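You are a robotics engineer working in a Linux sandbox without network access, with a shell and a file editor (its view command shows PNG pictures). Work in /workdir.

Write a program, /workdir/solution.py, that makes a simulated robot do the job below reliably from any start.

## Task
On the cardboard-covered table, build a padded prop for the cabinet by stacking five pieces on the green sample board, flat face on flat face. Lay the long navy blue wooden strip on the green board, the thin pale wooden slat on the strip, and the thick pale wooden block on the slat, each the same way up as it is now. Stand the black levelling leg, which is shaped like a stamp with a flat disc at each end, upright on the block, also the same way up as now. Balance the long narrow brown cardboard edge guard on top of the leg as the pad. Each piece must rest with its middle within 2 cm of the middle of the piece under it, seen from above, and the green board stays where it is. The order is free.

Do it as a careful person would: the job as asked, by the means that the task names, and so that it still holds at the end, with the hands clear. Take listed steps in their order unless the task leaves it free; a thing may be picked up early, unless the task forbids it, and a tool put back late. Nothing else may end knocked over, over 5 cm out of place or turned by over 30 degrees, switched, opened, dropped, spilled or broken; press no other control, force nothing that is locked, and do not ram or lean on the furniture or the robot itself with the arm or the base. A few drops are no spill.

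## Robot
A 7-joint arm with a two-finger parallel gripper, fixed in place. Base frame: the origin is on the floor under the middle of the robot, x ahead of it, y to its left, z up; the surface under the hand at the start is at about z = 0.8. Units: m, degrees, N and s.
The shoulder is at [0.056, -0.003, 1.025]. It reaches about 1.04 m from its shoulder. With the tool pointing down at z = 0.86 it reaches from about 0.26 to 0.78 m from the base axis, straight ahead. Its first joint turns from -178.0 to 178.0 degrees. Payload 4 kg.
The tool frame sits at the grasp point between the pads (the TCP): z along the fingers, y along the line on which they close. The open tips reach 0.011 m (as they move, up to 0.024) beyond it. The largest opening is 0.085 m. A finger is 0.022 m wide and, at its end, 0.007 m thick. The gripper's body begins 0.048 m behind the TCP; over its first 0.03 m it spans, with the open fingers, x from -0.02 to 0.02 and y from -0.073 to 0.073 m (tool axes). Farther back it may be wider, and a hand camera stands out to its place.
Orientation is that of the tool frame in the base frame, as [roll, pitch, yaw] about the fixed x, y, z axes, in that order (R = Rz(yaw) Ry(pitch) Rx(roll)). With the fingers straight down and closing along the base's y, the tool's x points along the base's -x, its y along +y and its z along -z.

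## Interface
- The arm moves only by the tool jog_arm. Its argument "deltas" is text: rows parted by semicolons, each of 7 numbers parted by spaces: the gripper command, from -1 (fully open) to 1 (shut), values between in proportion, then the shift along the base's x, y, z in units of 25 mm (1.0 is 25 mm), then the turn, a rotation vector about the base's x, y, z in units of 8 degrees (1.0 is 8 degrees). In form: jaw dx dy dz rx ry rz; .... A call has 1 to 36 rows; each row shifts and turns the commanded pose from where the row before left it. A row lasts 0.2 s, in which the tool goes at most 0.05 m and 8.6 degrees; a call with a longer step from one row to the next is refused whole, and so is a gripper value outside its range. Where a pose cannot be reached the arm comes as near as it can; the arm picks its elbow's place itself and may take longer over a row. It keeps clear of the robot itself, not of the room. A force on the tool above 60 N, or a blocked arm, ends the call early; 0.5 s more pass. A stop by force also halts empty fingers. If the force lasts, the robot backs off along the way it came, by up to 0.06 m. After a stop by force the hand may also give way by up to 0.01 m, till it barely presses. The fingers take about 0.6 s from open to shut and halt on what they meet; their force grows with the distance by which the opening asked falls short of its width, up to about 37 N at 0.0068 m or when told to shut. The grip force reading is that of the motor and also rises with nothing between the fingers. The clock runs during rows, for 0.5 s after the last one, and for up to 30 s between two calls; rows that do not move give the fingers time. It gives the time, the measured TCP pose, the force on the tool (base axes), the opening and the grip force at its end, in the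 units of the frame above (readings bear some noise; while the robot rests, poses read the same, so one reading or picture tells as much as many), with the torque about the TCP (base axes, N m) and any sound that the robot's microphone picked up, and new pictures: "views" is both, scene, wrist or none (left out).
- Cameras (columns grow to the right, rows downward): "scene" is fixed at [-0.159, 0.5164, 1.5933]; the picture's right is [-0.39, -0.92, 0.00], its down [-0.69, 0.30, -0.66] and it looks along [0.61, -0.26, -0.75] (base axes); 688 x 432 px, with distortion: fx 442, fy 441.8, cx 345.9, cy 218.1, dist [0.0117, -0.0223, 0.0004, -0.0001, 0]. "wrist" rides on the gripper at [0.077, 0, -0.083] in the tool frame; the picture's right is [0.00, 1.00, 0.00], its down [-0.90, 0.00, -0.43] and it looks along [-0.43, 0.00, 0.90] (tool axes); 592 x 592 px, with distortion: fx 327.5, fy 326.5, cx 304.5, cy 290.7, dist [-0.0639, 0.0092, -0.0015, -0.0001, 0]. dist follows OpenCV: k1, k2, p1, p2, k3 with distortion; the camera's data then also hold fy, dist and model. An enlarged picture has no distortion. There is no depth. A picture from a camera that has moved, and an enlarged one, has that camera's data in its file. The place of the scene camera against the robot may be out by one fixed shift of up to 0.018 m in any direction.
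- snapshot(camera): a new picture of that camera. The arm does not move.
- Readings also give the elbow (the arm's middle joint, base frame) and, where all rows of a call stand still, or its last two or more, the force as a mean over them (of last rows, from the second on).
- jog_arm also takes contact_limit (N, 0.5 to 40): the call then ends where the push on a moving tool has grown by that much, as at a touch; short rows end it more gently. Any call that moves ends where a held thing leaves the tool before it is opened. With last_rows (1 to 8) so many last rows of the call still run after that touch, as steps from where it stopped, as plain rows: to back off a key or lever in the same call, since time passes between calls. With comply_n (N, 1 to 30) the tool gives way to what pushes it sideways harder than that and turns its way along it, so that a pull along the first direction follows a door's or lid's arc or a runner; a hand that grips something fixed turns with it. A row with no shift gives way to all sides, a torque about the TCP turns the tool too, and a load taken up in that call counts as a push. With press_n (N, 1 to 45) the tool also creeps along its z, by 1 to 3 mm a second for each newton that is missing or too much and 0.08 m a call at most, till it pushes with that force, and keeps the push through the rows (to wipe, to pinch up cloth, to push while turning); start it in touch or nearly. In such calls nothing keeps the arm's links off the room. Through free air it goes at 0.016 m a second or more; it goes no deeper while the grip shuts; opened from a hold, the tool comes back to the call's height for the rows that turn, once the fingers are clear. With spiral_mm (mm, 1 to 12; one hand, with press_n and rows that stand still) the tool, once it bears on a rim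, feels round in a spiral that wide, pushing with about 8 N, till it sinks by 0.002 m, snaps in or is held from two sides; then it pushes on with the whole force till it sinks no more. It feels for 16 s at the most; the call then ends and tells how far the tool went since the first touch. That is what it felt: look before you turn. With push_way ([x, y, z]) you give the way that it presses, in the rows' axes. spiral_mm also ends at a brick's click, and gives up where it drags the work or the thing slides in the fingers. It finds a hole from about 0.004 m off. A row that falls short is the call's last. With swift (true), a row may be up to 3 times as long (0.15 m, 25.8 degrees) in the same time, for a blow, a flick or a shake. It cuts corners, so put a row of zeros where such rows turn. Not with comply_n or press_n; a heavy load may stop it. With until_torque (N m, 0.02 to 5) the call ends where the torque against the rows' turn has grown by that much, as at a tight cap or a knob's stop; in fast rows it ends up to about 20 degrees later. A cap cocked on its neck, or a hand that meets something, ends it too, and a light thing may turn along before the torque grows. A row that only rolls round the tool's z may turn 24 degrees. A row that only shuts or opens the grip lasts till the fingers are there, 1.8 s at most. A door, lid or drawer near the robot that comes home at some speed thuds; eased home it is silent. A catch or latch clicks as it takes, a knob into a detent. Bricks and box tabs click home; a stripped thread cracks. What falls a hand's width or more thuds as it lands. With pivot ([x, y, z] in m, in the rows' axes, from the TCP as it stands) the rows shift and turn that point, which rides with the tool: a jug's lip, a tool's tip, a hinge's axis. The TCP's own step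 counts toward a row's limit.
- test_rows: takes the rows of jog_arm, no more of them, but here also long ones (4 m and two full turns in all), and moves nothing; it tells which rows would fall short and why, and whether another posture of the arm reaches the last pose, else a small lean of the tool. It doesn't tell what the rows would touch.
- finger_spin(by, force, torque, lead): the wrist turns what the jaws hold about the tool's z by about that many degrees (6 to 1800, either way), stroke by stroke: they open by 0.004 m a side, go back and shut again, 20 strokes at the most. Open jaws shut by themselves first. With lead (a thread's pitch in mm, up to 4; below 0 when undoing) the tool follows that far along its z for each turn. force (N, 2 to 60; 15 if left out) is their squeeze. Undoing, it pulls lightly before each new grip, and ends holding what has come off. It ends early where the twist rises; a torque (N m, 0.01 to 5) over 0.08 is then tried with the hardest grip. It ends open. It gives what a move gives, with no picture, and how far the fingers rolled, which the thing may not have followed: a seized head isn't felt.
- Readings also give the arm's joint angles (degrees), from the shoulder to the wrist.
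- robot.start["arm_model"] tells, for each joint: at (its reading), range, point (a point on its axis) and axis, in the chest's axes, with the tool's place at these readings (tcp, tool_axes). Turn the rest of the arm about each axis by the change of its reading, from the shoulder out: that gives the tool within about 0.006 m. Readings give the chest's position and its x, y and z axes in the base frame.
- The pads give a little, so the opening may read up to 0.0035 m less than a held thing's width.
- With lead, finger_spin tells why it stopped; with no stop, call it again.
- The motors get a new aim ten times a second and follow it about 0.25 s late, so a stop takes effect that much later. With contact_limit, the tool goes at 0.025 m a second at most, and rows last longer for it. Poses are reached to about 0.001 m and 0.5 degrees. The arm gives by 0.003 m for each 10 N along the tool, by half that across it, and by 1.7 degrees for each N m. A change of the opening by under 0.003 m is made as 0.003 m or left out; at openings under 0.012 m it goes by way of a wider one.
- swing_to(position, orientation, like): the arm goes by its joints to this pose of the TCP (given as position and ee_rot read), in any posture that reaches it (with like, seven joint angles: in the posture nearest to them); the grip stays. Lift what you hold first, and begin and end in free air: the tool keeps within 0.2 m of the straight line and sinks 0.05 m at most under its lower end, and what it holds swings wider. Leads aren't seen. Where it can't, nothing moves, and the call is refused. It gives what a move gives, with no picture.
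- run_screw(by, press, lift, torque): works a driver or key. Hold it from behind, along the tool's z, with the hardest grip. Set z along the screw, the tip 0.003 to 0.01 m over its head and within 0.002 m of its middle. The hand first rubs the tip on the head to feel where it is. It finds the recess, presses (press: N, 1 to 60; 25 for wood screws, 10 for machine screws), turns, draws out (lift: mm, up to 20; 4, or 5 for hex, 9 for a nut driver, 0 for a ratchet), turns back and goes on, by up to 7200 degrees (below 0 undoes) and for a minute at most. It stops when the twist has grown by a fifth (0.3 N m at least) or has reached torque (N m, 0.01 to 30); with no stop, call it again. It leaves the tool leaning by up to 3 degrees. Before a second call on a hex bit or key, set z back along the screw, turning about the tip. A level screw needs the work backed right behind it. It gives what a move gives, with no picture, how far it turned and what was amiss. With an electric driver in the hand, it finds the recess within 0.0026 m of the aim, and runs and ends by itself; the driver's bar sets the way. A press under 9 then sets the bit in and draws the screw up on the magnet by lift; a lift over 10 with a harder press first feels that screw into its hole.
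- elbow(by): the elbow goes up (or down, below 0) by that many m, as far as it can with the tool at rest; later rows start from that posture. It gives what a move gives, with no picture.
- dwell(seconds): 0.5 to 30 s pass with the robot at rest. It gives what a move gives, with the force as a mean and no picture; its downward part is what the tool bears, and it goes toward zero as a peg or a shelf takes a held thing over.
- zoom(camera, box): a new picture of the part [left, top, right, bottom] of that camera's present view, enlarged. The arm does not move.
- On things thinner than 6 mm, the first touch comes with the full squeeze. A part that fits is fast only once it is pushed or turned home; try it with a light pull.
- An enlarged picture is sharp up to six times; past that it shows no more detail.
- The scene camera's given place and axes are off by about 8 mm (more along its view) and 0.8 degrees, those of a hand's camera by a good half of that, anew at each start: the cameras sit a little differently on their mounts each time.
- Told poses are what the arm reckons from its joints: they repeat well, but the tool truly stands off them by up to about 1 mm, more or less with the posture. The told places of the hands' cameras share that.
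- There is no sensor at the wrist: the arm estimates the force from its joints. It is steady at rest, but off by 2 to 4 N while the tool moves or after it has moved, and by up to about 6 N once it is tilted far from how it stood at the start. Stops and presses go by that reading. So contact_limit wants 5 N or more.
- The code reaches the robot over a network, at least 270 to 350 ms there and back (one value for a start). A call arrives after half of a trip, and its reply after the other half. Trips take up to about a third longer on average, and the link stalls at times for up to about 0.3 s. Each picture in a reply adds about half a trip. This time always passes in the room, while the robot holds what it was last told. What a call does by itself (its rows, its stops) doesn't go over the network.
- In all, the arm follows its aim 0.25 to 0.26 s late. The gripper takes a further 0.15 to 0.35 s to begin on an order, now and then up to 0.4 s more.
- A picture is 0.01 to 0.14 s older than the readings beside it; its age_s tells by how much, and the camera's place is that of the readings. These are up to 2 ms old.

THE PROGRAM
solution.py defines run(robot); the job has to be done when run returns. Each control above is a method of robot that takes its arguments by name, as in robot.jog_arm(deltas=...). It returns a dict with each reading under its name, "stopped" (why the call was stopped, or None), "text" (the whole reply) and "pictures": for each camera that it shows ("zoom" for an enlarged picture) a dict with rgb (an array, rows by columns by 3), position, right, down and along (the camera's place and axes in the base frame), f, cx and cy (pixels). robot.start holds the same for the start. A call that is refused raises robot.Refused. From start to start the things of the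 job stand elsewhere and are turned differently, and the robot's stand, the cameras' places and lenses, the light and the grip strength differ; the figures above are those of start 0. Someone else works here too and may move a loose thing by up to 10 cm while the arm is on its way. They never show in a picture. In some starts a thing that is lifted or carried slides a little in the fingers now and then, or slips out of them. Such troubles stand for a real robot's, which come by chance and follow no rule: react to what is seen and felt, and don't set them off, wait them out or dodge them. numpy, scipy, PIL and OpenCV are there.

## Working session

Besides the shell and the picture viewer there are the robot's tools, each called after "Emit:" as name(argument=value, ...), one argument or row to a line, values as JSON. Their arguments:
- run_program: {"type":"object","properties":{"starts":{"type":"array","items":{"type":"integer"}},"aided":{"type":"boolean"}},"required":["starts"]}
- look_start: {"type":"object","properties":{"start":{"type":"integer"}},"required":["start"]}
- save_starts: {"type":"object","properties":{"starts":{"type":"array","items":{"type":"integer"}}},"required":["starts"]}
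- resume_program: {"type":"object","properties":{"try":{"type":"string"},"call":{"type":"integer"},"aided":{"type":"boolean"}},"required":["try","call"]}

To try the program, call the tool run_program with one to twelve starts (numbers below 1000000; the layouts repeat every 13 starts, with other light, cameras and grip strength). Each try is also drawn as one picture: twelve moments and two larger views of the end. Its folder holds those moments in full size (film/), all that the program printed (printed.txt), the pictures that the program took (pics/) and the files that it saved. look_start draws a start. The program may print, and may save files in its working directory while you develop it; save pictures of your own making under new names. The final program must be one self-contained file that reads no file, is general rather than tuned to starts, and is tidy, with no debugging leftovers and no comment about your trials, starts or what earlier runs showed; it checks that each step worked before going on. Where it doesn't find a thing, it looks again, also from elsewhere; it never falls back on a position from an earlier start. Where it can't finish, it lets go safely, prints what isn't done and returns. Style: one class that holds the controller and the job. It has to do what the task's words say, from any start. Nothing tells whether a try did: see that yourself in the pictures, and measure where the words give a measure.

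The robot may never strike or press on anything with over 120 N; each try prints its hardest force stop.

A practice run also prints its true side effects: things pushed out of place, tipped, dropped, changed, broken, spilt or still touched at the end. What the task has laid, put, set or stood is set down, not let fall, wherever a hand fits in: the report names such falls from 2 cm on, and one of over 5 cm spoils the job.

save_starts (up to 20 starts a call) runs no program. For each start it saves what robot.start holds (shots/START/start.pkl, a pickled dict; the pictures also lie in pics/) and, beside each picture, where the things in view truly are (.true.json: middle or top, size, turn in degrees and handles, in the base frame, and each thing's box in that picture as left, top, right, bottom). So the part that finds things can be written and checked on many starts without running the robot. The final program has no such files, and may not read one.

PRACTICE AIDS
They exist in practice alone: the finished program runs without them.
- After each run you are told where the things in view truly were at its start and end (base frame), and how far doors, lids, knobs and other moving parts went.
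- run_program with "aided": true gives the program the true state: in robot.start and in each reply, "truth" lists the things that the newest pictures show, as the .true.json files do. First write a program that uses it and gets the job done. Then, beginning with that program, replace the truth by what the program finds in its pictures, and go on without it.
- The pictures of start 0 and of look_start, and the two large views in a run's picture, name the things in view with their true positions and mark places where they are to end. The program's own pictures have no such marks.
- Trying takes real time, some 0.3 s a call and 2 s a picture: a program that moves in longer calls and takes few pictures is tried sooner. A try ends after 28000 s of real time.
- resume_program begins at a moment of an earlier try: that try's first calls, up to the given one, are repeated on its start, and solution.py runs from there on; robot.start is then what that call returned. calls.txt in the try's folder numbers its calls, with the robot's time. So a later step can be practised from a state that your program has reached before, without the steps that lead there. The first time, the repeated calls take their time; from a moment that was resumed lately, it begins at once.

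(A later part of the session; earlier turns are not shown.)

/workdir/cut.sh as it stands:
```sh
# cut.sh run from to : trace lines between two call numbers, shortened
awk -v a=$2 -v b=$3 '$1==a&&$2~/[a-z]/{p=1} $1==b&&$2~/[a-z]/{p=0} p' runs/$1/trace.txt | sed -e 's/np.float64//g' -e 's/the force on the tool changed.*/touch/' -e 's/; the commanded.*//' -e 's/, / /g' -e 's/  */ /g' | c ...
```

Emit:
run_program(
  starts=[1,2,5,8,3,14,16,4,7,18,21,12],
  aided=true,
)

```text
start 1: the program ran to its end; ended at 431 s after 148 calls; force stops 0; side effects: none; picture: runs/018_start1/film.png
truly, at the start (base frame, m): filler offcut middle [0.63, 0.299, 0.809], turned -45.0 degrees; sage finish sample middle [0.344, 0.287, 0.806], turned -154.0 degrees; face frame rail middle [0.23, 0.492, 0.809], turned 45.0 degrees; corner block middle [0.57, 0.181, 0.83], turned -45.0 degrees; levelling leg middle [0.53, 0.666, 0.855], turned -33.0 degrees; cardboard edge guard middle [0.435, 0.47, 0.813], turned -77.0 degrees; compact drill direction switch middle [0.528, -0.216, 0.951], slid to 0.0 (shut 0.0, open 0.008); compact drill middle [0.498, -0.252, 0.93], turned -135.0 degrees; impact driver trigger middle [0.749, 0.057, 0.832], slid to -0.0 (shut 0.0, open 0.008); compact drill trigger middle [0.513, -0.236, 0.94], slid to -0.0 (shut 0.0, open 0.008); impact driver direction switch middle [0.754, 0.031, 0.835], slid to 0.0 (shut 0.0, open 0.008)
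truly, at the end (base frame, m): filler offcut middle [0.343, 0.288, 0.821], turned -63.0 degrees; sage finish sample middle [0.344, 0.287, 0.806], turned -154.0 degrees; face frame rail middle [0.344, 0.288, 0.84], turned 26.0 degrees; corner block middle [0.345, 0.288, 0.88], turned -63.0 degrees; levelling leg middle [0.345, 0.288, 0.961], turned 26.0 degrees; cardboard edge guard middle [0.344, 0.289, 1.025], turned -79.0 degrees
truly, parts that move: compact drill direction switch slides from 0 (shut) to 8 (open) mm: 0 at the start, 0 to 0 on the way, 0 at the end; impact driver trigger slides from 0 (shut) to 8 (open) mm: -0 at the start, -0 to -0 on the way, -0 at the end; compact drill trigger slides from 0 (shut) to 8 (open) mm: -0 at the start, -0 to -0 on the way, -0 at the end; impact driver direction switch slides from 0 (shut) to 8 (open) mm: 0 at the start, 0 to 0 on the way, 0 at the end; near hanging rail screw slides from 0 (shut) to 8 (open) mm: 0 at the start, 0 to 0 on the way, 0 at the end
SABOTAGE 1 leg tip 0.05
72 Looking again: the leg slipped out of the fingers.
86 park leg
124 Looking again: the guard slipped out of the fingers.
148 The prop is built.
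calls 149 real 1430 gaps [1, 1, 1, 1, 1]

start 2: the program ran to its end; ended at 465 s after 158 calls; force stops 0; side effects: none; picture: runs/018_start2/film.png
truly, at the start (base frame, m): filler offcut middle [0.633, 0.258, 0.809], turned -45.0 degrees; sage finish sample middle [0.472, 0.086, 0.806], turned -38.0 degrees; face frame rail middle [0.23, 0.421, 0.809], turned 45.0 degrees; corner block middle [0.613, 0.155, 0.83], turned -45.0 degrees; levelling leg middle [0.604, 0.499, 0.855], turned 137.0 degrees; cardboard edge guard middle [0.435, 0.4, 0.813], turned -77.0 degrees; small hardware box middle [0.196, 0.618, 0.849], turned -63.0 degrees
truly, at the end (base frame, m): filler offcut middle [0.472, 0.085, 0.821], turned -128.0 degrees; sage finish sample middle [0.472, 0.086, 0.806], turned -38.0 degrees; face frame rail middle [0.472, 0.086, 0.84], turned -38.0 degrees; corner block middle [0.471, 0.084, 0.88], turned -128.0 degrees; levelling leg middle [0.469, 0.083, 0.961], turned 172.0 degrees; cardboard edge guard middle [0.47, 0.082, 1.025], turned -84.0 degrees
truly, parts that move: near hanging rail screw slides from 0 (shut) to 8 (open) mm: 0 at the start, 0 to 0 on the way, 0 at the end; impact driver trigger slides from 0 (shut) to 8 (open) mm: -0 at the start, -0 to -0 on the way, -0 at the end; impact driver direction switch slides from 0 (shut) to 8 (open) mm: 0 at the start, 0 to 0 on the way, 0 at the end; compact drill direction switch slides from 0 (shut) to 8 (open) mm: 0 at the start, 0 to 0 on the way, 0 at the end; compact drill trigger slides from 0 (shut) to 8 (open) mm: -0 at the start, -0 to -0 on the way, -0 at the end
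SABOTAGE 2 leg lift 0.1
15 park block
79 Looking again: the leg is not where it was.
96 Looking again: the leg slipped out of the fingers.
158 The prop is built.
calls 159 real 1554 gaps [1, 0, 2, 1, 2]

start 5: the program ran to its end; ended at 475 s after 166 calls; force stops 0; side effects: none; picture: runs/018_start5/film.png
truly, at the start (base frame, m): filler offcut middle [0.629, 0.335, 0.809], turned -45.0 degrees; sage finish sample middle [0.326, 0.302, 0.806], turned 25.0 degrees; face frame rail middle [0.23, 0.492, 0.809], turned 45.0 degrees; corner block middle [0.527, 0.123, 0.83], turned -45.0 degrees; levelling leg middle [0.593, 0.574, 0.855], turned 151.0 degrees; cardboard edge guard middle [0.435, 0.47, 0.813], turned -77.0 degrees
truly, at the end (base frame, m): filler offcut middle [0.326, 0.303, 0.821], turned -66.0 degrees; sage finish sample middle [0.326, 0.302, 0.806], turned 25.0 degrees; face frame rail middle [0.326, 0.303, 0.84], turned 24.0 degrees; corner block middle [0.326, 0.302, 0.88], turned -66.0 degrees; levelling leg middle [0.326, 0.303, 0.961], turned -155.0 degrees; cardboard edge guard middle [0.326, 0.306, 1.026], turned -65.0 degrees
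truly, parts that move: compact drill direction switch slides from 0 (shut) to 8 (open) mm: 0 at the start, 0 to 0 on the way, 0 at the end; impact driver direction switch slides from 0 (shut) to 8 (open) mm: 0 at the start, 0 to 0 on the way, 0 at the end; impact driver trigger slides from 0 (shut) to 8 (open) mm: -0 at the start, -0 to -0 on the way, -0 at the end
SABOTAGE 5 guard mid 0.5
64 Looking again: the leg is not where it was.
96 Looking again: the guard slipped out of the fingers.
107 Looking again: the guard is not where it was.
118 Looking again: the guard is not where it was.
128 Looking again: the guard is not where it was.
154 The prop is built.
calls 155 real 1430 gaps [1, 0, 1, 1, 3]

start 8: the program ran to its end; ended at 325 s after 121 calls; force stops 0; side effects: none; picture: runs/018_start8/film.png
truly, at the start (base frame, m): filler offcut middle [0.619, 0.336, 0.809], turned -45.0 degrees; sage finish sample middle [0.327, 0.296, 0.806], turned -47.0 degrees; face frame rail middle [0.194, 0.527, 0.809], turned 45.0 degrees; corner block middle [0.453, 0.173, 0.83], turned -45.0 degrees; levelling leg middle [0.586, 0.603, 0.855], turned 167.0 degrees; cardboard edge guard middle [0.399, 0.506, 0.813], turned -77.0 degrees
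truly, at the end (base frame, m): filler offcut middle [0.329, 0.296, 0.821], turned 43.0 degrees; sage finish sample middle [0.327, 0.296, 0.806], turned -47.0 degrees; face frame rail middle [0.328, 0.297, 0.84], turned 133.0 degrees; corner block middle [0.328, 0.298, 0.88], turned 44.0 degrees; levelling leg middle [0.328, 0.298, 0.961], turned -116.0 degrees; cardboard edge guard middle [0.327, 0.3, 1.025], turned -77.0 degrees
truly, parts that move: compact drill direction switch slides from 0 (shut) to 8 (open) mm: 0 at the start, 0 to 0 on the way, 0 at the end; impact driver trigger slides from 0 (shut) to 8 (open) mm: -0 at the start, -0 to -0 on the way, -0 at the end; impact driver direction switch slides from 0 (shut) to 8 (open) mm: 0 at the start, 0 to 0 on the way, 0 at the end; compact drill trigger slides from 0 (shut) to 8 (open) mm: -0 at the start, -0 to -0 on the way, -0 at the end; near hanging rail screw slides from 0 (shut) to 8 (open) mm: 0 at the start, 0 to 0 on the way, 0 at the end
SABOTAGE 8 slat mid 0.7
35 Looking again: the slat slipped out of the fingers.
43 park slat
120 The prop is built.
calls 121 real 1020 gaps [1, 1, 1, 0, 2]

start 3: the program ran to its end; ended at 448 s after 148 calls; force stops 0; side effects: none; picture: runs/018_start3/film.png
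truly, at the start (base frame, m): filler offcut middle [0.574, 0.362, 0.809], turned -45.0 degrees; sage finish sample middle [0.436, 0.254, 0.806], turned 127.0 degrees; face frame rail middle [0.194, 0.527, 0.809], turned 45.0 degrees; corner block middle [0.537, 0.184, 0.83], turned -45.0 degrees; levelling leg middle [0.496, 0.662, 0.855], turned 155.0 degrees; cardboard edge guard middle [0.399, 0.506, 0.813], turned -77.0 degrees; small hardware box middle [0.16, 0.724, 0.849], turned -63.0 degrees
truly, at the end (base frame, m): filler offcut middle [0.437, 0.254, 0.821], turned -99.0 degrees; sage finish sample middle [0.436, 0.254, 0.806], turned 127.0 degrees; face frame rail middle [0.438, 0.255, 0.84], turned 171.0 degrees; corner block middle [0.439, 0.255, 0.88], turned -54.0 degrees; levelling leg middle [0.438, 0.255, 0.961], turned -125.0 degrees; cardboard edge guard middle [0.438, 0.258, 1.025], turned -83.0 degrees
truly, parts that move: compact drill direction switch slides from 0 (shut) to 8 (open) mm: 0 at the start, 0 to 0 on the way, 0 at the end; compact drill trigger slides from 0 (shut) to 8 (open) mm: -0 at the start, -0 to -0 on the way, -0 at the end; impact driver direction switch slides from 0 (shut) to 8 (open) mm: 0 at the start, 0 to 0 on the way, 0 at the end; impact driver trigger slides from 0 (shut) to 8 (open) mm: -0 at the start, -0 to -0 on the way, -0 at the end
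SABOTAGE 3 block tip 0.05
16 park block
27 Looking again: the block does not sit rightly in the fingers.
38 park strip
68 park block
77 Looking again: the block does not sit rightly in the fingers.
148 The prop is built.
calls 149 real 1383 gaps [0, 1, 1, 1, 3]

start 14: the program ran to its end; ended at 316 s after 110 calls; force stops 0; side effects: none; picture: runs/018_start14/film.png
truly, at the start (base frame, m): filler offcut middle [0.63, 0.299, 0.809], turned -45.0 degrees; sage finish sample middle [0.344, 0.287, 0.806], turned -154.0 degrees; face frame rail middle [0.23, 0.492, 0.809], turned 45.0 degrees; corner block middle [0.57, 0.181, 0.83], turned -45.0 degrees; levelling leg middle [0.53, 0.666, 0.855], turned -33.0 degrees; cardboard edge guard middle [0.435, 0.47, 0.813], turned -77.0 degrees
truly, at the end (base frame, m): filler offcut middle [0.343, 0.288, 0.821], turned -63.0 degrees; sage finish sample middle [0.344, 0.287, 0.806], turned -154.0 degrees; face frame rail middle [0.344, 0.289, 0.84], turned 26.0 degrees; corner block middle [0.345, 0.288, 0.88], turned -64.0 degrees; levelling leg middle [0.345, 0.29, 0.961], turned 19.0 degrees; cardboard edge guard middle [0.344, 0.29, 1.025], turned -79.0 degrees
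truly, parts that move: compact drill direction switch slides from 0 (shut) to 8 (open) mm: 0 at the start, 0 to 0 on the way, 0 at the end; compact drill trigger slides from 0 (shut) to 8 (open) mm: -0 at the start, -0 to -0 on the way, -0 at the end; impact driver direction switch slides from 0 (shut) to 8 (open) mm: 0 at the start, 0 to 0 on the way, 0 at the end; impact driver trigger slides from 0 (shut) to 8 (open) mm: -0 at the start, -0 to -0 on the way, -0 at the end; near hanging rail screw slides from 0 (shut) to 8 (open) mm: 0 at the start, 0 to 0 on the way, 0 at the end
SABOTAGE 14 strip far 0.75
8 drag strip
70 Looking again: the leg is not where it was.
109 The prop is built.
calls 110 real 1054 gaps [1, 1, 1, 1, 1]

start 16: the program ran to its end; ended at 328 s after 115 calls; force stops 0; side effects: none; picture: runs/018_start16/film.png
truly, at the start (base frame, m): filler offcut middle [0.574, 0.362, 0.809], turned -45.0 degrees; sage finish sample middle [0.436, 0.254, 0.806], turned 127.0 degrees; face frame rail middle [0.194, 0.527, 0.809], turned 45.0 degrees; corner block middle [0.537, 0.184, 0.83], turned -45.0 degrees; levelling leg middle [0.496, 0.662, 0.855], turned 155.0 degrees; cardboard edge guard middle [0.399, 0.506, 0.813], turned -77.0 degrees
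truly, at the end (base frame, m): filler offcut middle [0.437, 0.256, 0.821], turned 37.0 degrees; sage finish sample middle [0.436, 0.254, 0.806], turned 127.0 degrees; face frame rail middle [0.438, 0.256, 0.84], turned 127.0 degrees; corner block middle [0.439, 0.258, 0.88], turned -144.0 degrees; levelling leg middle [0.439, 0.258, 0.961], turned -153.0 degrees; cardboard edge guard middle [0.438, 0.259, 1.025], turned -84.0 degrees
truly, parts that move: compact drill direction switch slides from 0 (shut) to 8 (open) mm: 0 at the start, 0 to 0 on the way, 0 at the end; impact driver direction switch slides from 0 (shut) to 8 (open) mm: 0 at the start, 0 to 0 on the way, 0 at the end; impact driver trigger slides from 0 (shut) to 8 (open) mm: -0 at the start, -0 to -0 on the way, -0 at the end; compact drill trigger slides from 0 (shut) to 8 (open) mm: -0 at the start, -0 to -0 on the way, -0 at the end
SABOTAGE 16 strip far 0.76
7 drag strip
21 park block
115 The prop is built.
calls 116 real 1062 gaps [2, 0, 2, 1, 2]

start 4: the program ran to its end; ended at 451 s after 143 calls; force stops 0; side effects: none; picture: runs/018_start4/film.png
truly, at the start (base frame, m): filler offcut middle [0.614, 0.272, 0.809], turned -45.0 degrees; sage finish sample middle [0.34, 0.213, 0.806], turned 128.0 degrees; face frame rail middle [0.194, 0.456, 0.809], turned 45.0 degrees; corner block middle [0.496, 0.261, 0.83], turned -45.0 degrees; levelling leg middle [0.587, 0.514, 0.855], turned 42.0 degrees; cardboard edge guard middle [0.399, 0.435, 0.813], turned -77.0 degrees; compact drill direction switch middle [0.492, -0.252, 0.951], slid to 0.0 (shut 0.0, open 0.008); compact drill middle [0.463, -0.287, 0.93], turned -135.0 degrees; impact driver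 trigger middle [0.714, 0.022, 0.832], slid to -0.0 (shut 0.0, open 0.008); impact driver direction switch middle [0.719, -0.004, 0.835], slid to 0.0 (shut 0.0, open 0.008); impact driver middle [0.711, 0.045, 0.832], turned 125.0 degrees; compact drill trigger middle [0.478, -0.271, 0.94], slid to -0.0 (shut 0.0, open 0.008); battery pack middle [0.495, -0.254, 0.822], turned -135.0 degrees; battery pack middle [0.825, 0.07, 0.833], turned 125.0 degrees
truly, at the end (base frame, m): filler offcut middle [0.341, 0.213, 0.821], turned 37.0 degrees; sage finish sample middle [0.34, 0.212, 0.806], turned 128.0 degrees; face frame rail middle [0.341, 0.215, 0.84], turned 128.0 degrees; corner block middle [0.342, 0.216, 0.88], turned 38.0 degrees; levelling leg middle [0.342, 0.216, 0.961], turned 126.0 degrees; cardboard edge guard middle [0.342, 0.218, 1.025], turned -83.0 degrees
truly, parts that move: compact drill direction switch slides from 0 (shut) to 8 (open) mm: 0 at the start, 0 to 0 on the way, 0 at the end; impact driver trigger slides from 0 (shut) to 8 (open) mm: -0 at the start, -0 to -0 on the way, -0 at the end; impact driver direction switch slides from 0 (shut) to 8 (open) mm: 0 at the start, 0 to 0 on the way, 0 at the end; compact drill trigger slides from 0 (shut) to 8 (open) mm: -0 at the start, -0 to -0 on the way, -0 at the end
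SABOTAGE 4 slat flush 0
44 drag slat
65 drag slat
143 The prop is built.
calls 144 real 1396 gaps [2, 1, 1, 0, 1]

start 7: the program ran to its end; ended at 225 s after 64 calls; force stops 0; side effects: frame rail on the floor; frame rail was dropped, not set down; picture: runs/018_start7/film.png
truly, at the start (base frame, m): filler offcut middle [0.588, 0.276, 0.809], turned -45.0 degrees; sage finish sample middle [0.312, 0.292, 0.806], turned 132.0 degrees; face frame rail middle [0.194, 0.456, 0.809], turned 45.0 degrees; corner block middle [0.538, 0.172, 0.83], turned -45.0 degrees; levelling leg middle [0.511, 0.593, 0.855], turned -19.0 degrees; cardboard edge guard middle [0.399, 0.435, 0.813], turned -77.0 degrees
truly, at the end (base frame, m): filler offcut middle [0.313, 0.293, 0.821], turned -94.0 degrees; sage finish sample middle [0.312, 0.292, 0.806], turned 132.0 degrees; corner block middle [0.538, 0.172, 0.83], turned -45.0 degrees; levelling leg middle [0.511, 0.593, 0.855], turned -19.0 degrees; cardboard edge guard middle [0.399, 0.435, 0.813], turned -77.0 degrees; compact drill direction switch middle [0.492, -0.252, 0.951], slid to 0.0 (shut 0.0, open 0.008); compact drill middle [0.463, -0.287, 0.93], turned -135.0 degrees; impact driver direction switch middle [0.719, -0.004, 0.835], slid to 0.0 (shut 0.0, open 0.008); impact driver trigger middle [0.714, 0.022, 0.832], slid to -0.0 (shut 0.0, open 0.008); impact driver middle [0.711, 0.045, 0.832], turned 125.0 degrees; battery pack middle [0.495, -0.254, 0.822], turned -135.0 degrees
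truly, parts that move: impact driver trigger slides from 0 (shut) to 8 (open) mm: -0 at the start, -0 to -0 on the way, -0 at the end; impact driver direction switch slides from 0 (shut) to 8 (open) mm: 0 at the start, 0 to 0 on the way, 0 at the end; compact drill direction switch slides from 0 (shut) to 8 (open) mm: 0 at the start, 0 to 0 on the way, 0 at the end
SABOTAGE 7 slat flush 0
37 Looking again: the slat does not lie as it was put.
64 Stopping: not found: slat.
64 Not done: the slat is not on the strip; the block is not on the slat; the leg is not on the block; the guard is not on the leg.
calls 65 real 802 gaps [1, 424, 195]

start 18: the program ran to its end; ended at 460 s after 142 calls; force stops 0; side effects: none; picture: runs/018_start18/film.png
truly, at the start (base frame, m): filler offcut middle [0.629, 0.335, 0.809], turned -45.0 degrees; sage finish sample middle [0.326, 0.302, 0.806], turned 25.0 degrees; face frame rail middle [0.23, 0.492, 0.809], turned 45.0 degrees; corner block middle [0.527, 0.123, 0.83], turned -45.0 degrees; levelling leg middle [0.593, 0.574, 0.855], turned 151.0 degrees; cardboard edge guard middle [0.435, 0.47, 0.813], turned -77.0 degrees; small hardware box middle [0.196, 0.688, 0.849], turned -63.0 degrees
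truly, at the end (base frame, m): filler offcut middle [0.326, 0.301, 0.821], turned -65.0 degrees; sage finish sample middle [0.326, 0.302, 0.806], turned 25.0 degrees; face frame rail middle [0.326, 0.302, 0.84], turned 25.0 degrees; corner block middle [0.326, 0.301, 0.88], turned -65.0 degrees; levelling leg middle [0.325, 0.301, 0.961], turned -96.0 degrees; cardboard edge guard middle [0.324, 0.301, 1.025], turned -80.0 degrees
truly, parts that move: impact driver trigger slides from 0 (shut) to 8 (open) mm: -0 at the start, -0 to -0 on the way, -0 at the end; impact driver direction switch slides from 0 (shut) to 8 (open) mm: 0 at the start, 0 to 0 on the way, 0 at the end; compact drill direction switch slides from 0 (shut) to 8 (open) mm: 0 at the start, 0 to 0 on the way, 0 at the end; compact drill trigger slides from 0 (shut) to 8 (open) mm: -0 at the start, -0 to -0 on the way, -0 at the end
SABOTAGE 18 leg lift 0.14
66 Looking again: the leg slipped out of the fingers.
117 Looking again: the guard slipped out of the fingers.
142 The prop is built.
calls 143 real 1390 gaps [1, 1, 1, 1, 1]

start 21: the program ran to its end; ended at 485 s after 158 calls; force stops 0; side effects: none; picture: runs/018_start21/film.png
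truly, at the start (base frame, m): filler offcut middle [0.619, 0.336, 0.809], turned -45.0 degrees; sage finish sample middle [0.327, 0.296, 0.806], turned -47.0 degrees; face frame rail middle [0.194, 0.527, 0.809], turned 45.0 degrees; corner block middle [0.453, 0.173, 0.83], turned -45.0 degrees; levelling leg middle [0.586, 0.603, 0.855], turned 167.0 degrees; cardboard edge guard middle [0.4, 0.506, 0.813], turned -77.0 degrees
truly, at the end (base frame, m): filler offcut middle [0.328, 0.297, 0.821], turned 42.0 degrees; sage finish sample middle [0.327, 0.296, 0.806], turned -47.0 degrees; face frame rail middle [0.328, 0.296, 0.84], turned 133.0 degrees; corner block middle [0.328, 0.296, 0.88], turned 42.0 degrees; levelling leg middle [0.327, 0.295, 0.961], turned 161.0 degrees; cardboard edge guard middle [0.326, 0.296, 1.025], turned -78.0 degrees
truly, parts that move: near hanging rail screw slides from 0 (shut) to 8 (open) mm: 0 at the start, 0 to 0 on the way, 0 at the end; impact driver trigger slides from 0 (shut) to 8 (open) mm: -0 at the start, -0 to -0 on the way, -0 at the end; impact driver direction switch slides from 0 (shut) to 8 (open) mm: 0 at the start, 0 to 0 on the way, 0 at the end; compact drill direction switch slides from 0 (shut) to 8 (open) mm: 0 at the start, 0 to 0 on the way, 0 at the end
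SABOTAGE 21 leg tip 0.05
65 Looking again: the leg slipped out of the fingers.
79 park leg
101 Looking again: the leg slipped out of the fingers.
116 Looking again: the leg slipped out of the fingers.
157 The prop is built.
calls 158 real 1508 gaps [2, 1, 1, 1, 2]

start 12: the program ran to its end; ended at 361 s after 122 calls; force stops 0; side effects: none; picture: runs/018_start12/film.png
truly, at the start (base frame, m): filler offcut middle [0.563, 0.269, 0.809], turned -45.0 degrees; sage finish sample middle [0.304, 0.259, 0.806], turned 10.0 degrees; face frame rail middle [0.194, 0.456, 0.809], turned 45.0 degrees; corner block middle [0.457, 0.224, 0.83], turned -45.0 degrees; levelling leg middle [0.537, 0.555, 0.855], turned 162.0 degrees; cardboard edge guard middle [0.399, 0.435, 0.813], turned -77.0 degrees
truly, at the end (base frame, m): filler offcut middle [0.306, 0.258, 0.821], turned -80.0 degrees; sage finish sample middle [0.304, 0.259, 0.806], turned 10.0 degrees; face frame rail middle [0.305, 0.259, 0.84], turned 10.0 degrees; corner block middle [0.305, 0.259, 0.88], turned -80.0 degrees; levelling leg middle [0.305, 0.258, 0.961], turned -115.0 degrees; cardboard edge guard middle [0.305, 0.258, 1.025], turned -80.0 degrees
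truly, parts that move: near hanging rail screw slides from 0 (shut) to 8 (open) mm: 0 at the start, 0 to 0 on the way, 0 at the end; impact driver trigger slides from 0 (shut) to 8 (open) mm: -0 at the start, -0 to -0 on the way, -0 at the end
SABOTAGE 12 guard mid 0.7
79 Looking again: the guard is not where it was.
97 Looking again: the guard slipped out of the fingers.
122 The prop is built.
calls 123 real 1107 gaps [1, 1, 1, 1, 0]
```

```bash
cd /workdir; sh cut.sh 018_start7 30 39 | sed -e 's/J \[[^]]*\]//'; echo ======; sh cut.sh 018_start5 94 146 | grep -v "fit3 \(board\|strip\|slat\|block\|leg\)\|take_stock" | sed -e 's/J \[[^]]*\]//' -e 's/F \[[^]]*\]//'
```

```text
30 pick 92.7 [0.1936 0.4573 0.8243] [-179.8 0.2 135.0]  F [0.3 2.3 1.4] 0.0733 0.1 
31 pick/set_opening 94.9 [0.1936 0.4574 0.8245] [-179.9 0.1 135.0]  F [0.1 2.9 1.5] 0.06 26.1 PIC
32 carry/carry/move 96.6 [0.1942 0.4576 0.853] [-179.8 0.2 135.0]  F [-0.6 1.4 -1.1] 0.06 25.2 PIC
 held1 True slat m0.88/0.96 s23/25 at [0.1962 0.4552 0.8389] tilt 0.8 moved [ 1.6 -1.9 -0.7] err [ 1.2 -0.8 0.9] 90
33 carry/carry/move 100.0 [0.156 0.3052 0.8525] [-179.7 0.9 86.4]  F [-0.1 2.9 0.4] 0.06 25.4 PIC
 held1 True slat m0.98/1.00 s26/26 at [0.1559 0.3041 0.8387] tilt 0.6 moved [0.4 2.1 0.3] err [0.9 1.1 0.7] 91
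34 lower/move 101.5 [0.1558 0.3033 0.8487] [179.8 0.4 86.4]  F [0.6 1.0 -0.8] 0.06 25.9 
35 lower 106.0 [0.1556 0.3033 0.8244] [-179.7 0.2 86.4]  F [-0.3 2.5 1.0] 0.06 25.5 stopped in row 18: touch
36 let_go/set_opening 107.6 [0.1556 0.3033 0.8244] [-179.7 0.2 86.3]  F [-0.4 1.9 1.1] 0.0733 0.2 heard: thud 
37 move 109.5 [0.1564 0.3033 0.9246] [-179.8 0.1 86.3]  F [-0.3 0.8 0.5] 0.0733 0.1 PIC
 fit1 slat m0.00/0.00 s0/32 at [0.1556 0.3021 0.8106] tilt 0.0 moved [0. 0. 0.] err [ 29.6 85.1 760.6] 60
PRINT Looking again: the slat does not lie as it was put.
38 clear_hand 112.0 [0.1557 0.3033 0.9944] [-179.8 0.1 86.3]  F [0.3 1.5 1.4] 0.0733 0.1 
======
94 carry/move 279.6 [0.3815 0.3781 1.0698] [-179.7 -24.1 101.4]   0.0277 13.1 
95 carry 281.6 [0.3819 0.3784 1.0698] [-179.7 -24.1 100.9]   0.0851 0.1 heard: thud 
96 carry/carry/move 283.7 [0.3816 0.3785 1.0715] [-179.7 -24.1 100.9]   0.0236 0.1 PIC
PRINT Looking again: the guard slipped out of the fingers.
97 clear_hand/let_go/set_opening 286.0 [0.3816 0.3784 1.0715] [-179.7 -24.1 100.9]   0.0543 0.2 
98 clear_hand 288.2 [0.3882 0.35 1.1351] [-179.8 -24.1 100.9]   0.0543 0.1 
 fit3 guard m0.92/0.96 s41/44 at [0.4005 0.3926 0.8131] tilt 0.3 moved [-1.4 1.1 -2.4] err [ 0.5 1.6 -0.9] 90
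 fit3 guard m0.09/0.75 s4/47 at [0.3907 0.4272 0.8128] tilt 0.3 moved [-3.2 3.6 -2.7] err [-9.3 36.2 -1.2] 90
 fit3 guard m0.08/0.78 s4/54 at [0.4081 0.3658 0.8129] tilt 0.3 moved [-1.8 6.2 -2.6] err [ 8.1 -25.2 -1.1] 90
PLAN guard: guard(r0.52 yaw-124 lean12 > r0.41 yaw-115 lean12 z1.012 up0.03 c3.3/3.7)
104 pick/approach/swing 315.4 [0.3659 0.3566 1.1402] [-180.0 0.1 -74.2]   0.0851 0.0 
105 pick/approach/set_opening 317.1 [0.3659 0.3565 1.1401] [180.0 0.1 -74.1]   0.0543 0.1 
106 pick/approach/move 320.0 [0.393 0.416 0.9263] [-179.8 -12.0 -74.4]   0.0543 0.1 PIC
 fit1 guard m0.95/1.00 s9/9 at [0.3998 0.3915 0.8128] tilt 0.3 moved [-0.8 -1.2 -0.3] err [-0.2 0.5 -1.2] 90
107 pick/approach/move 321.5 [0.3946 0.4092 0.9033] [-179.8 -12.0 -73.9]   0.0543 0.1 PIC
 fit1 guard m0.36/0.95 s3/9 at [0.3986 0.3947 0.8112] tilt 0.3 moved [-1.2 3.2 -1.6] err [-1.4 3.7 -2.8] 90
PRINT Looking again: the guard is not where it was.
108 clear_hand 324.0 [0.3902 0.4239 0.9717] [-179.8 -11.9 -73.9]   0.0543 0.1 
 fit3 guard m0.93/0.99 s41/44 at [0.4005 0.3923 0.8127] tilt 0.6 moved [ 0.7 0.8 -0.1] err [ 0.5 1.3 -1.3] 90
PLAN guard: guard(r0.52 yaw-123 lean12 > r0.41 yaw-115 lean12 z1.012 up0.03 c4.4/4.7)
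115 pick/approach/swing 354.0 [0.3658 0.357 1.14] [-180.0 -0.1 -74.1]   0.0851 0.1 
116 pick/approach/set_opening 355.9 [0.3657 0.3569 1.1396] [-180.0 -0.1 -74.1]   0.0543 0.0 
117 pick/approach/move 358.9 [0.3928 0.4149 0.9269] [-179.2 -11.9 -74.2]   0.0543 0.1 PIC
 fit1 guard m0.55/0.95 s5/9 at [0.4001 0.3897 0.8115] tilt 0.6 moved [-0.4 -2.6 -1.2] err [ 0.1 -1.3 -2.5] 90
118 pick/approach/move 360.6 [0.3944 0.4076 0.901] [-179.6 -12.0 -74.1]   0.0543 0.0 PIC
 fit1 guard m0.35/0.95 s3/9 at [0.398 0.3963 0.8102] tilt 0.6 moved [-2. 6.6 -1.3] err [-2. 5.3 -3.8] 90
PRINT Looking again: the guard is not where it was.
119 clear_hand 363.4 [0.3897 0.4215 0.9701] [-179.6 -11.9 -74.1]   0.0543 0.1 
 fit3 guard m0.94/0.98 s40/43 at [0.4006 0.3927 0.8124] tilt 0.9 moved [0.5 3. 0.9] err [ 0.6 1.7 -1.6] 90
PLAN guard: guard(r0.52 yaw56 lean-15 > r0.40 yaw80 lean-15 z1.012 up0.03 c4.5/4.9)
126 pick/approach/swing 392.9 [0.3656 0.3569 1.1403] [179.9 0.1 105.8]   0.0851 0.1 
127 pick/approach/set_opening 394.8 [0.3655 0.3569 1.1402] [180.0 0.1 105.8]   0.0543 0.0 
128 pick/approach/move 397.7 [0.3909 0.4216 0.9245] [179.1 14.6 105.8]   0.0543 0.1 PIC
 fit1 guard m0.19/0.95 s2/9 at [0.4018 0.385 0.8109] tilt 0.9 moved [ 1.2 -7.7 -1.4] err [ 1.8 -6. -3.1] 90
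PRINT Looking again: the guard is not where it was.
129 clear_hand 400.3 [0.3846 0.4387 0.9932] [179.1 14.5 105.8]   0.0543 0.0 
 fit3 guard m0.94/0.99 s42/44 at [0.4006 0.3925 0.8125] tilt 1.2 moved [ 0. -0.1 0.1] err [ 0.6 1.5 -1.5] 90
PLAN guard: guard(r0.52 yaw-124 lean24 > r0.41 yaw-115 lean24 z1.012 up0.03 c4.4/5.8)
136 pick/approach/swing 428.6 [0.3644 0.3587 1.1395] [179.9 0.2 -74.1]   0.0851 0.0 
137 pick/approach/set_opening 430.3 [0.3644 0.3586 1.1395] [179.9 0.2 -74.1]   0.0543 0.0 
138 pick/approach/move 433.2 [0.3845 0.4386 0.9207] [-178.6 -24.1 -74.7]   0.0543 0.1 PIC
 fit1 guard m0.95/1.00 s9/9 at [0.3997 0.3915 0.8127] tilt 1.2 moved [-0.9 -1. 0.2] err [-0.3 0.5 -1.3] 90
139 pick/approach/move 434.8 [0.3879 0.4262 0.8985] [-178.6 -24.0 -74.8]   0.0543 0.0 PIC
 fit1 guard m0.81/0.99 s7/9 at [0.3999 0.3913 0.8127] tilt 1.2 moved [ 0.2 -0.1 0. ] err [-0.1 0.3 -1.3] 90
140 pick/approach/move 436.5 [0.3917 0.4143 0.8664] [-178.6 -24.0 -74.2]   0.0543 0.0 PIC
 fit1 guard m0.89/0.99 s4/4 at [0.4006 0.3888 0.8109] tilt 1.2 moved [ 0.7 -2.5 -1.8] err [ 0.6 -2.2 -3.1] 90
141 pick/approach/move 438.0 [0.3934 0.4115 0.8643] [-179.1 -24.2 -74.5]   0.0543 0.2 
142 pick 441.2 [0.3975 0.3957 0.828] [-178.9 -23.5 -74.6]   0.0543 0.0 
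143 pick/set_opening 442.9 [0.3977 0.3962 0.828] [-178.8 -23.5 -74.6]   0.0258 5.9 PIC
144 carry/carry/move 446.2 [0.3976 0.3963 1.0713] [-178.8 -23.5 -74.6]   0.0258 4.9 PIC
 held15 True guard m0.00/0.98 s0/0 at [0.4001 0.3888 1.0548] tilt 1.2 moved [0. 0. 0.6] err [ 1.1 -2.2 -3.2] 89
145 carry/carry/move 448.3 [0.3602 0.3531 1.071] [-179.2 -23.7 -70.0]   0.0258 5.4 PIC
 held15 True guard m0.00/1.00 s0/0 at [0.3633 0.3458 1.0544] tilt 0.8 moved [ 0.1 0. -0.2] err [ 1.3 -2.2 -2.6] 90
 fit1 leg m0.74/0.90 s8/9 at [0.3266 0.3032 0.9606] tilt 0.2 moved [-0.3 -0.3 0.1] err [ 0.6 0.2 -0.4] 0
```

View /workdir/runs/018_start7/film.png

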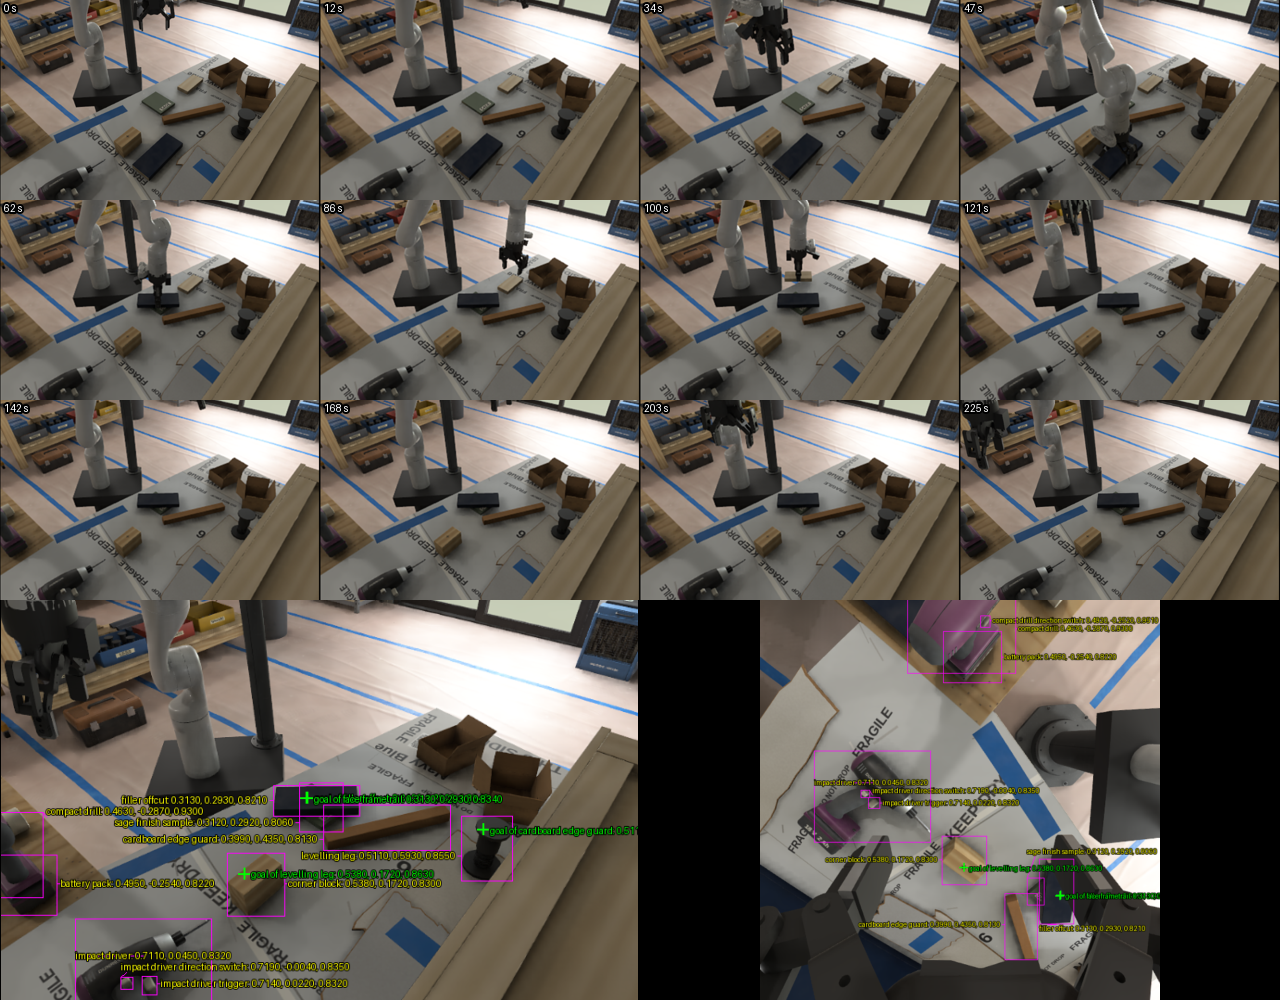

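```bash
cd /workdir && f(){ sh cut.sh $1 $2 $3 | grep -v "$4\|take_stock\|swing" | sed -e 's/J \[[^]]*\]//' -e 's/F \[[^]]*\]//' -e 's/pick\/approach/p/' | cut -c1-150; }; f 018_start21 72 135 "fit[36] \(board\|strip\|slat\|block\|guard\)" | grep -v "fit[36] leg m0.[0-5]"; echo =====; f 018_start3 60 86 "fit[36] \(board\|strip\|slat\|leg\|guard\)" | grep -v "fit[36] block m0.[0-5]"
```

```text
 fit6 leg m0.89/0.90 s120/132 at [0.5371 0.6469 0.835 ] tilt 93.9 moved [ -6.7 -10.3 -0.4] err [-0.9 -0.1 -1. ] 95
PLAN leg: leg(r0.82 yaw-2 lean22 > r0.63 yaw29 lean22 z0.800 up0.03 c3.5/4.2)
81 p/set_opening 252.2 [0.3393 0.3781 1.14] [179.9 -0.1 51.7]   0.0531 0.2 
82 p/move 256.1 [0.5228 0.628 0.932] [-179.8 -21.9 51.4]   0.0531 0.0 PIC
 fit1 leg m0.94/0.97 s47/50 at [0.5373 0.6463 0.8348] tilt 93.9 moved [ 0.1 -0.6 -0.2] err [-0.7 -0.7 -1.2] 95
83 p/move 257.8 [0.5319 0.6391 0.8944] [180.0 -22.2 51.1]   0.0531 0.1 PIC
 fit1 leg m0.87/0.93 s38/43 at [0.5372 0.6459 0.8347] tilt 94.0 moved [-0. -0.4 -0.1] err [-0.8 -1.1 -1.3] 95
84 p/move 259.3 [0.5313 0.6392 0.8959] [180.0 -22.2 51.5]   0.0531 0.0 
85 pick 263.6 [0.5463 0.6564 0.8398] [-179.8 -21.8 51.5]   0.0531 0.1 
86 pick/set_opening 265.9 [0.5462 0.6565 0.8395] [-179.8 -21.8 51.5]   0.0347 23.1 PIC
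87 carry/carry/move 267.6 [0.5464 0.657 0.8692] [-179.8 -21.8 51.5]   0.0347 23.1 PIC
 held1 True leg m0.81/0.84 s4/5 at [0.5379 0.6463 0.8652] tilt 94.1 moved [0.1 0.2 0.7] err [-0.1 -0.7 -0.8] 95
88 carry/carry/move 271.2 [0.5681 0.374 0.8693] [-179.9 -22.3 65.9]   0.0347 22.7 PIC
 held6 True leg m0.62/0.71 s3/5 at [0.5625 0.3616 0.8657] tilt 93.6 moved [-0. 0.1 0.6] err [-0.5 -0.4 -0.3] 94
89 lower/move 272.7 [0.5688 0.3747 0.8617] [-179.9 -22.2 65.9]   0.0347 22.9 
90 lower 278.1 [0.5688 0.3751 0.8355] [180.0 -22.0 65.9]   0.0347 22.8 stopped in row 22: touch
91 let_go/set_opening 279.7 [0.5687 0.3751 0.8354] [-179.6 -22.3 65.7]   0.0528 0.1 
92 move 281.6 [0.5534 0.3404 0.9284] [-179.8 -22.5 65.7]   0.0528 0.0 PIC
 fit1 leg m0.64/0.75 s33/50 at [0.5628 0.3631 0.8315] tilt 93.6 moved [-0.5 0.9 -0.5] err [-1.2 0.1 -0.5] 95
PLAN leg: leg(r0.63 yaw-151 lean2 > r0.40 yaw-95 lean-88 z0.910 up0.05 c1.3/2.3)
95 p/set_opening 298.0 [0.4375 0.2804 1.1396] [-179.9 0.0 -114.7]   0.066 0.1 
96 p/move 301.1 [0.5706 0.3795 0.9368] [179.9 -1.4 -114.3]   0.066 0.1 PIC
 fit1 leg m0.72/0.77 s40/54 at [0.5625 0.3625 0.8312] tilt 93.7 moved [-0.3 -0.6 -0.3] err [-1.5 -0.5 -0.8] 95
97 p/move 302.8 [0.5696 0.3793 0.8966] [-180.0 -2.0 -114.3]   0.066 0.0 PIC
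 fit1 leg m0.74/0.79 s39/51 at [0.5626 0.363 0.8312] tilt 93.8 moved [0.2 0.5 0. ] err [-1.4 -0. -0.8] 95
98 p/move 304.3 [0.5706 0.3796 0.8953] [179.9 -2.0 -114.3]   0.066 0.0 
99 pick 308.3 [0.569 0.378 0.8369] [-179.7 -1.6 -113.9]   0.066 0.1 
100 pick/set_opening 310.2 [0.569 0.3781 0.8371] [-179.7 -1.7 -113.9]   0.0347 22.9 PIC
101 carry/carry/move 312.4 [0.5686 0.3784 0.9664] [-179.7 -1.6 -113.9]   0.0 15.4 stopped in row 6: the held thing left the tool
PRINT Looking again: the leg slipped out of the fingers.
102 clear_hand/let_go/set_opening 314.6 [0.5686 0.3785 0.9662] [-179.7 -1.6 -113.9]   0.0657 0.0 
103 clear_hand 317.1 [0.5691 0.3791 1.0362] [-179.7 -1.6 -113.9]   0.0657 0.1 
 fit3 leg m0.78/0.85 s125/158 at [0.5663 0.3844 0.8328] tilt 93.6 moved [-1.6 -0.8 -2.7] err [-1.7 0.4 -0.2] 93
 fit3 leg m0.79/0.84 s126/159 at [0.5664 0.3845 0.832 ] tilt 93.2 moved [-1.5 -0.7 -3.4] err [-1.6 0.5 -1. ] 93
PLAN leg: leg(r0.65 yaw32 lean-2 > r0.40 yaw84 lean88 z0.910 up0.05 c2.1/2.9)
110 p/set_opening 346.6 [0.4303 0.2901 1.1402] [-179.9 0.1 69.5]   0.0663 0.0 
111 p/move 349.7 [0.5452 0.4121 0.9335] [164.0 1.6 69.3]   0.0663 0.0 PIC
 fit1 leg m0.85/0.91 s33/37 at [0.5673 0.3839 0.8322] tilt 93.5 moved [ 1. -0.4 -0.6] err [-0.7 -0.1 -0.8] 93
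112 p/move 351.4 [0.557 0.4067 0.8945] [164.0 1.6 69.3]   0.0663 0.0 PIC
 fit1 leg m0.87/0.92 s27/31 at [0.5671 0.3836 0.832 ] tilt 93.4 moved [-0.1 -0.4 -0.2] err [-0.9 -0.4 -1. ] 93
113 p/move 352.9 [0.557 0.4067 0.8949] [164.0 1.6 69.3]   0.0663 0.0 
114 pick 357.2 [0.5712 0.3987 0.8371] [164.1 1.3 68.9]   0.0663 0.0 
115 pick/set_opening 359.6 [0.5712 0.3987 0.8375] [164.1 1.3 69.0]   0.0363 23.1 PIC
116 carry/carry/move 361.7 [0.5708 0.3983 0.9738] [164.1 1.0 69.0]   0.002 2.8 stopped in row 6: the held thing left the tool
PRINT Looking again: the leg slipped out of the fingers.
117 clear_hand/let_go/set_opening 364.0 [0.5708 0.3986 0.9738] [164.0 1.0 69.0]   0.066 0.0 
118 clear_hand 366.2 [0.553 0.4056 1.0405] [164.0 1.0 69.0]   0.066 0.1 
 fit3 leg m0.89/0.92 s145/161 at [0.5849 0.3923 0.8335] tilt 93.4 moved [-3. -0.9 -1.9] err [-1.1 0.3 -0.5] 91
PLAN leg: leg(r0.66 yaw-128 lean13 > r0.40 yaw-96 lean-80 z0.909 up0.05 c1.5/2.5)
125 p/set_opening 394.7 [0.4297 0.2893 1.1404] [-179.8 0.0 -90.2]   0.066 0.0 
126 p/move 398.0 [0.5578 0.4336 0.9314] [-163.8 -13.0 -94.2]   0.066 0.0 PIC
 fit1 leg m0.84/0.89 s45/51 at [0.585 0.3921 0.8336] tilt 93.2 moved [ 0.1 -0.2 0.1] err [-1. 0.1 -0.4] 91
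127 p/move 399.8 [0.5672 0.4233 0.8939] [-163.8 -13.1 -94.2]   0.066 0.1 PIC
 fit1 leg m0.73/0.78 s39/53 at [0.5852 0.3923 0.8337] tilt 93.1 moved [0.2 0.2 0.1] err [-0.8 0.3 -0.3] 91
128 p/move 401.3 [0.5684 0.4236 0.8946] [-163.3 -12.3 -93.9]   0.066 0.0 
129 pick 405.4 [0.5825 0.41 0.8391] [-163.5 -13.0 -93.9]   0.066 0.2 
130 pick/set_opening 407.6 [0.5826 0.41 0.8396] [-163.7 -13.0 -93.8]   0.0363 22.6 PIC
131 carry/carry/move 410.4 [0.583 0.41 1.0275] [-163.7 -12.9 -93.8]   0.0363 23.1 PIC
 held6 True leg m0.67/0.79 s13/19 at [0.585 0.3922 1.0208] tilt 93.0 moved [ 0.3 -0.1 -0.5] err [-0. 0.2 -0.2] 91
132 carry/carry/move 414.8 [0.4159 0.33 1.0274] [175.3 47.5 -68.2]   0.0363 22.7 PIC
 held6 True leg m0.57/0.78 s9/13 at [0.417 0.3266 1.0091] tilt 32.3 moved [ 0.9 -0.7 0.6] err [-0. -0.4 0.1] 31
 fit1 block m0.91/0.95 s13/14 at [0.3269 0.2964 0.879 ] tilt 0.4 moved [-0.7 0.8 -0.2] err [-1.1 0.4 -1. ] 0
133 carry/carry/move 417.8 [0.3326 0.2891 1.0278] [-176.6 80.0 -45.5]   0.0363 22.8 PIC
 held6 True leg m0.46/0.78 s3/4 at [0.3282 0.2953 1.0107] tilt 0.6 moved [-0.4 0.5 0.2] err [0.2 0.3 0.7] 2
134 lower/move 419.3 [0.332 0.2904 1.002] [178.3 79.9 -50.1]   0.0363 23.3 
=====
60 pick 185.6 [0.6304 0.3049 0.8213] [-180.0 -36.0 -32.6]   0.0851 0.2 
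61 pick/set_opening 187.7 [0.6301 0.3052 0.8216] [-180.0 -36.0 -32.6]   0.0759 23.2 PIC
62 carry/carry/move 190.2 [0.6302 0.3051 0.9694] [-179.9 -36.0 -32.6]   0.0759 22.6 PIC
 held1 True strip m0.96/1.00 s12/12 at [0.6366 0.3012 0.957 ] tilt 0.2 moved [-0.2 0.3 -0.1] err [-0.4 -0.8 -0. ] 0
63 carry/carry/move 193.0 [0.5154 0.2796 0.9698] [179.7 -35.8 -71.9]   0.0759 23.1 PIC
 held1 True strip m0.96/1.00 s12/12 at [0.5181 0.2723 0.9576] tilt 0.3 moved [ 0.3 -0.3 0.3] err [ 0.1 -0.7 -0.4] 0
 fit1 board m0.95/1.00 s10/10 at [0.438 0.253 0.807] tilt 0.1 moved [ 0.5 -0.7 0. ] err [ 2. -1. 1.] 0
64 carry/carry/move 195.4 [0.4388 0.2609 0.9687] [-179.9 -36.0 -98.7]   0.0759 22.8 PIC
 held1 True strip m0.96/1.00 s12/12 at [0.4381 0.2539 0.9562] tilt 0.2 moved [ 0.1 0.8 -0.3] err [ 0.1 -0.1 -0.8] 0
65 lower/move 197.7 [0.438 0.2605 0.8603] [-179.9 -36.1 -98.2]   0.0759 22.8 
66 lower 202.5 [0.4377 0.2605 0.8337] [-179.9 -36.1 -98.7]   0.0759 22.5 stopped in row 20: touch
67 let_go/set_opening 204.2 [0.4378 0.2604 0.8336] [179.5 -36.3 -98.4]   0.0851 0.1 
68 move 206.0 [0.4477 0.3193 0.9147] [179.6 -36.3 -98.4]   0.0851 0.0 PIC
 fit1 strip m0.98/0.99 s31/31 at [0.4374 0.2534 0.8216] tilt 0.0 moved [-0.1 -0.3 0.3] err [ 0.4 -0.6 0.6] 0
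PLAN slat: block(r0.49 yaw110 lean-15 > r0.63 yaw63 lean75 z0.801 up0.07 c0.8/4.4)
71 p/set_opening 227.7 [0.4825 0.2048 1.1398] [179.9 0.0 136.1]   0.0703 0.1 
72 p/move 230.1 [0.4868 0.2338 0.9782] [179.8 15.0 135.6]   0.0703 0.0 PIC
 fit1 block m0.74/0.94 s9/12 at [0.5119 0.209 0.8456] tilt 90.1 moved [-0.2 0.2 -0.6] err [-0.1 0. 0.6] 90
73 p/move 231.6 [0.4911 0.229 0.9535] [180.0 15.3 136.2]   0.0703 0.0 PIC
 fit1 block m0.73/0.95 s6/8 at [0.5122 0.2091 0.845 ] tilt 90.1 moved [ 0.2 0.1 -0.6] err [0.2 0.1 0. ] 90
74 p/move 233.2 [0.4972 0.2226 0.9182] [179.8 14.9 135.6]   0.0703 0.0 PIC
 fit1 block m0.69/0.94 s5/7 at [0.5126 0.2088 0.8447] tilt 90.1 moved [ 0.4 -0.2 -0.3] err [ 0.6 -0.2 -0.3] 90
75 p/move 234.7 [0.4986 0.2225 0.919] [-179.9 15.3 136.2]   0.0703 0.0 
76 pick 237.9 [0.5052 0.2159 0.8805] [-179.9 15.3 136.2]   0.0703 0.0 
77 pick/set_opening 240.2 [0.5054 0.2158 0.8806] [179.9 15.1 135.7]   0.0441 22.5 PIC
PRINT Looking again: the block does not sit rightly in the fingers.
78 clear_hand/let_go/set_opening 242.1 [0.5054 0.2158 0.8807] [179.9 15.1 135.7]   0.0703 0.0 
79 clear_hand 244.5 [0.4926 0.2288 0.9483] [179.9 15.1 135.8]   0.0703 0.1 
 fit3 block m0.97/0.98 s125/128 at [0.5131 0.2093 0.8452] tilt 90.2 moved [0.5 0.4 0.4] err [ 1.1 -0.7 0.2] 90
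PLAN slat: slat(r0.54 yaw-120 lean-30 > r0.46 yaw47 lean-30 z0.832 up0.10 c1.7/6.5)
```

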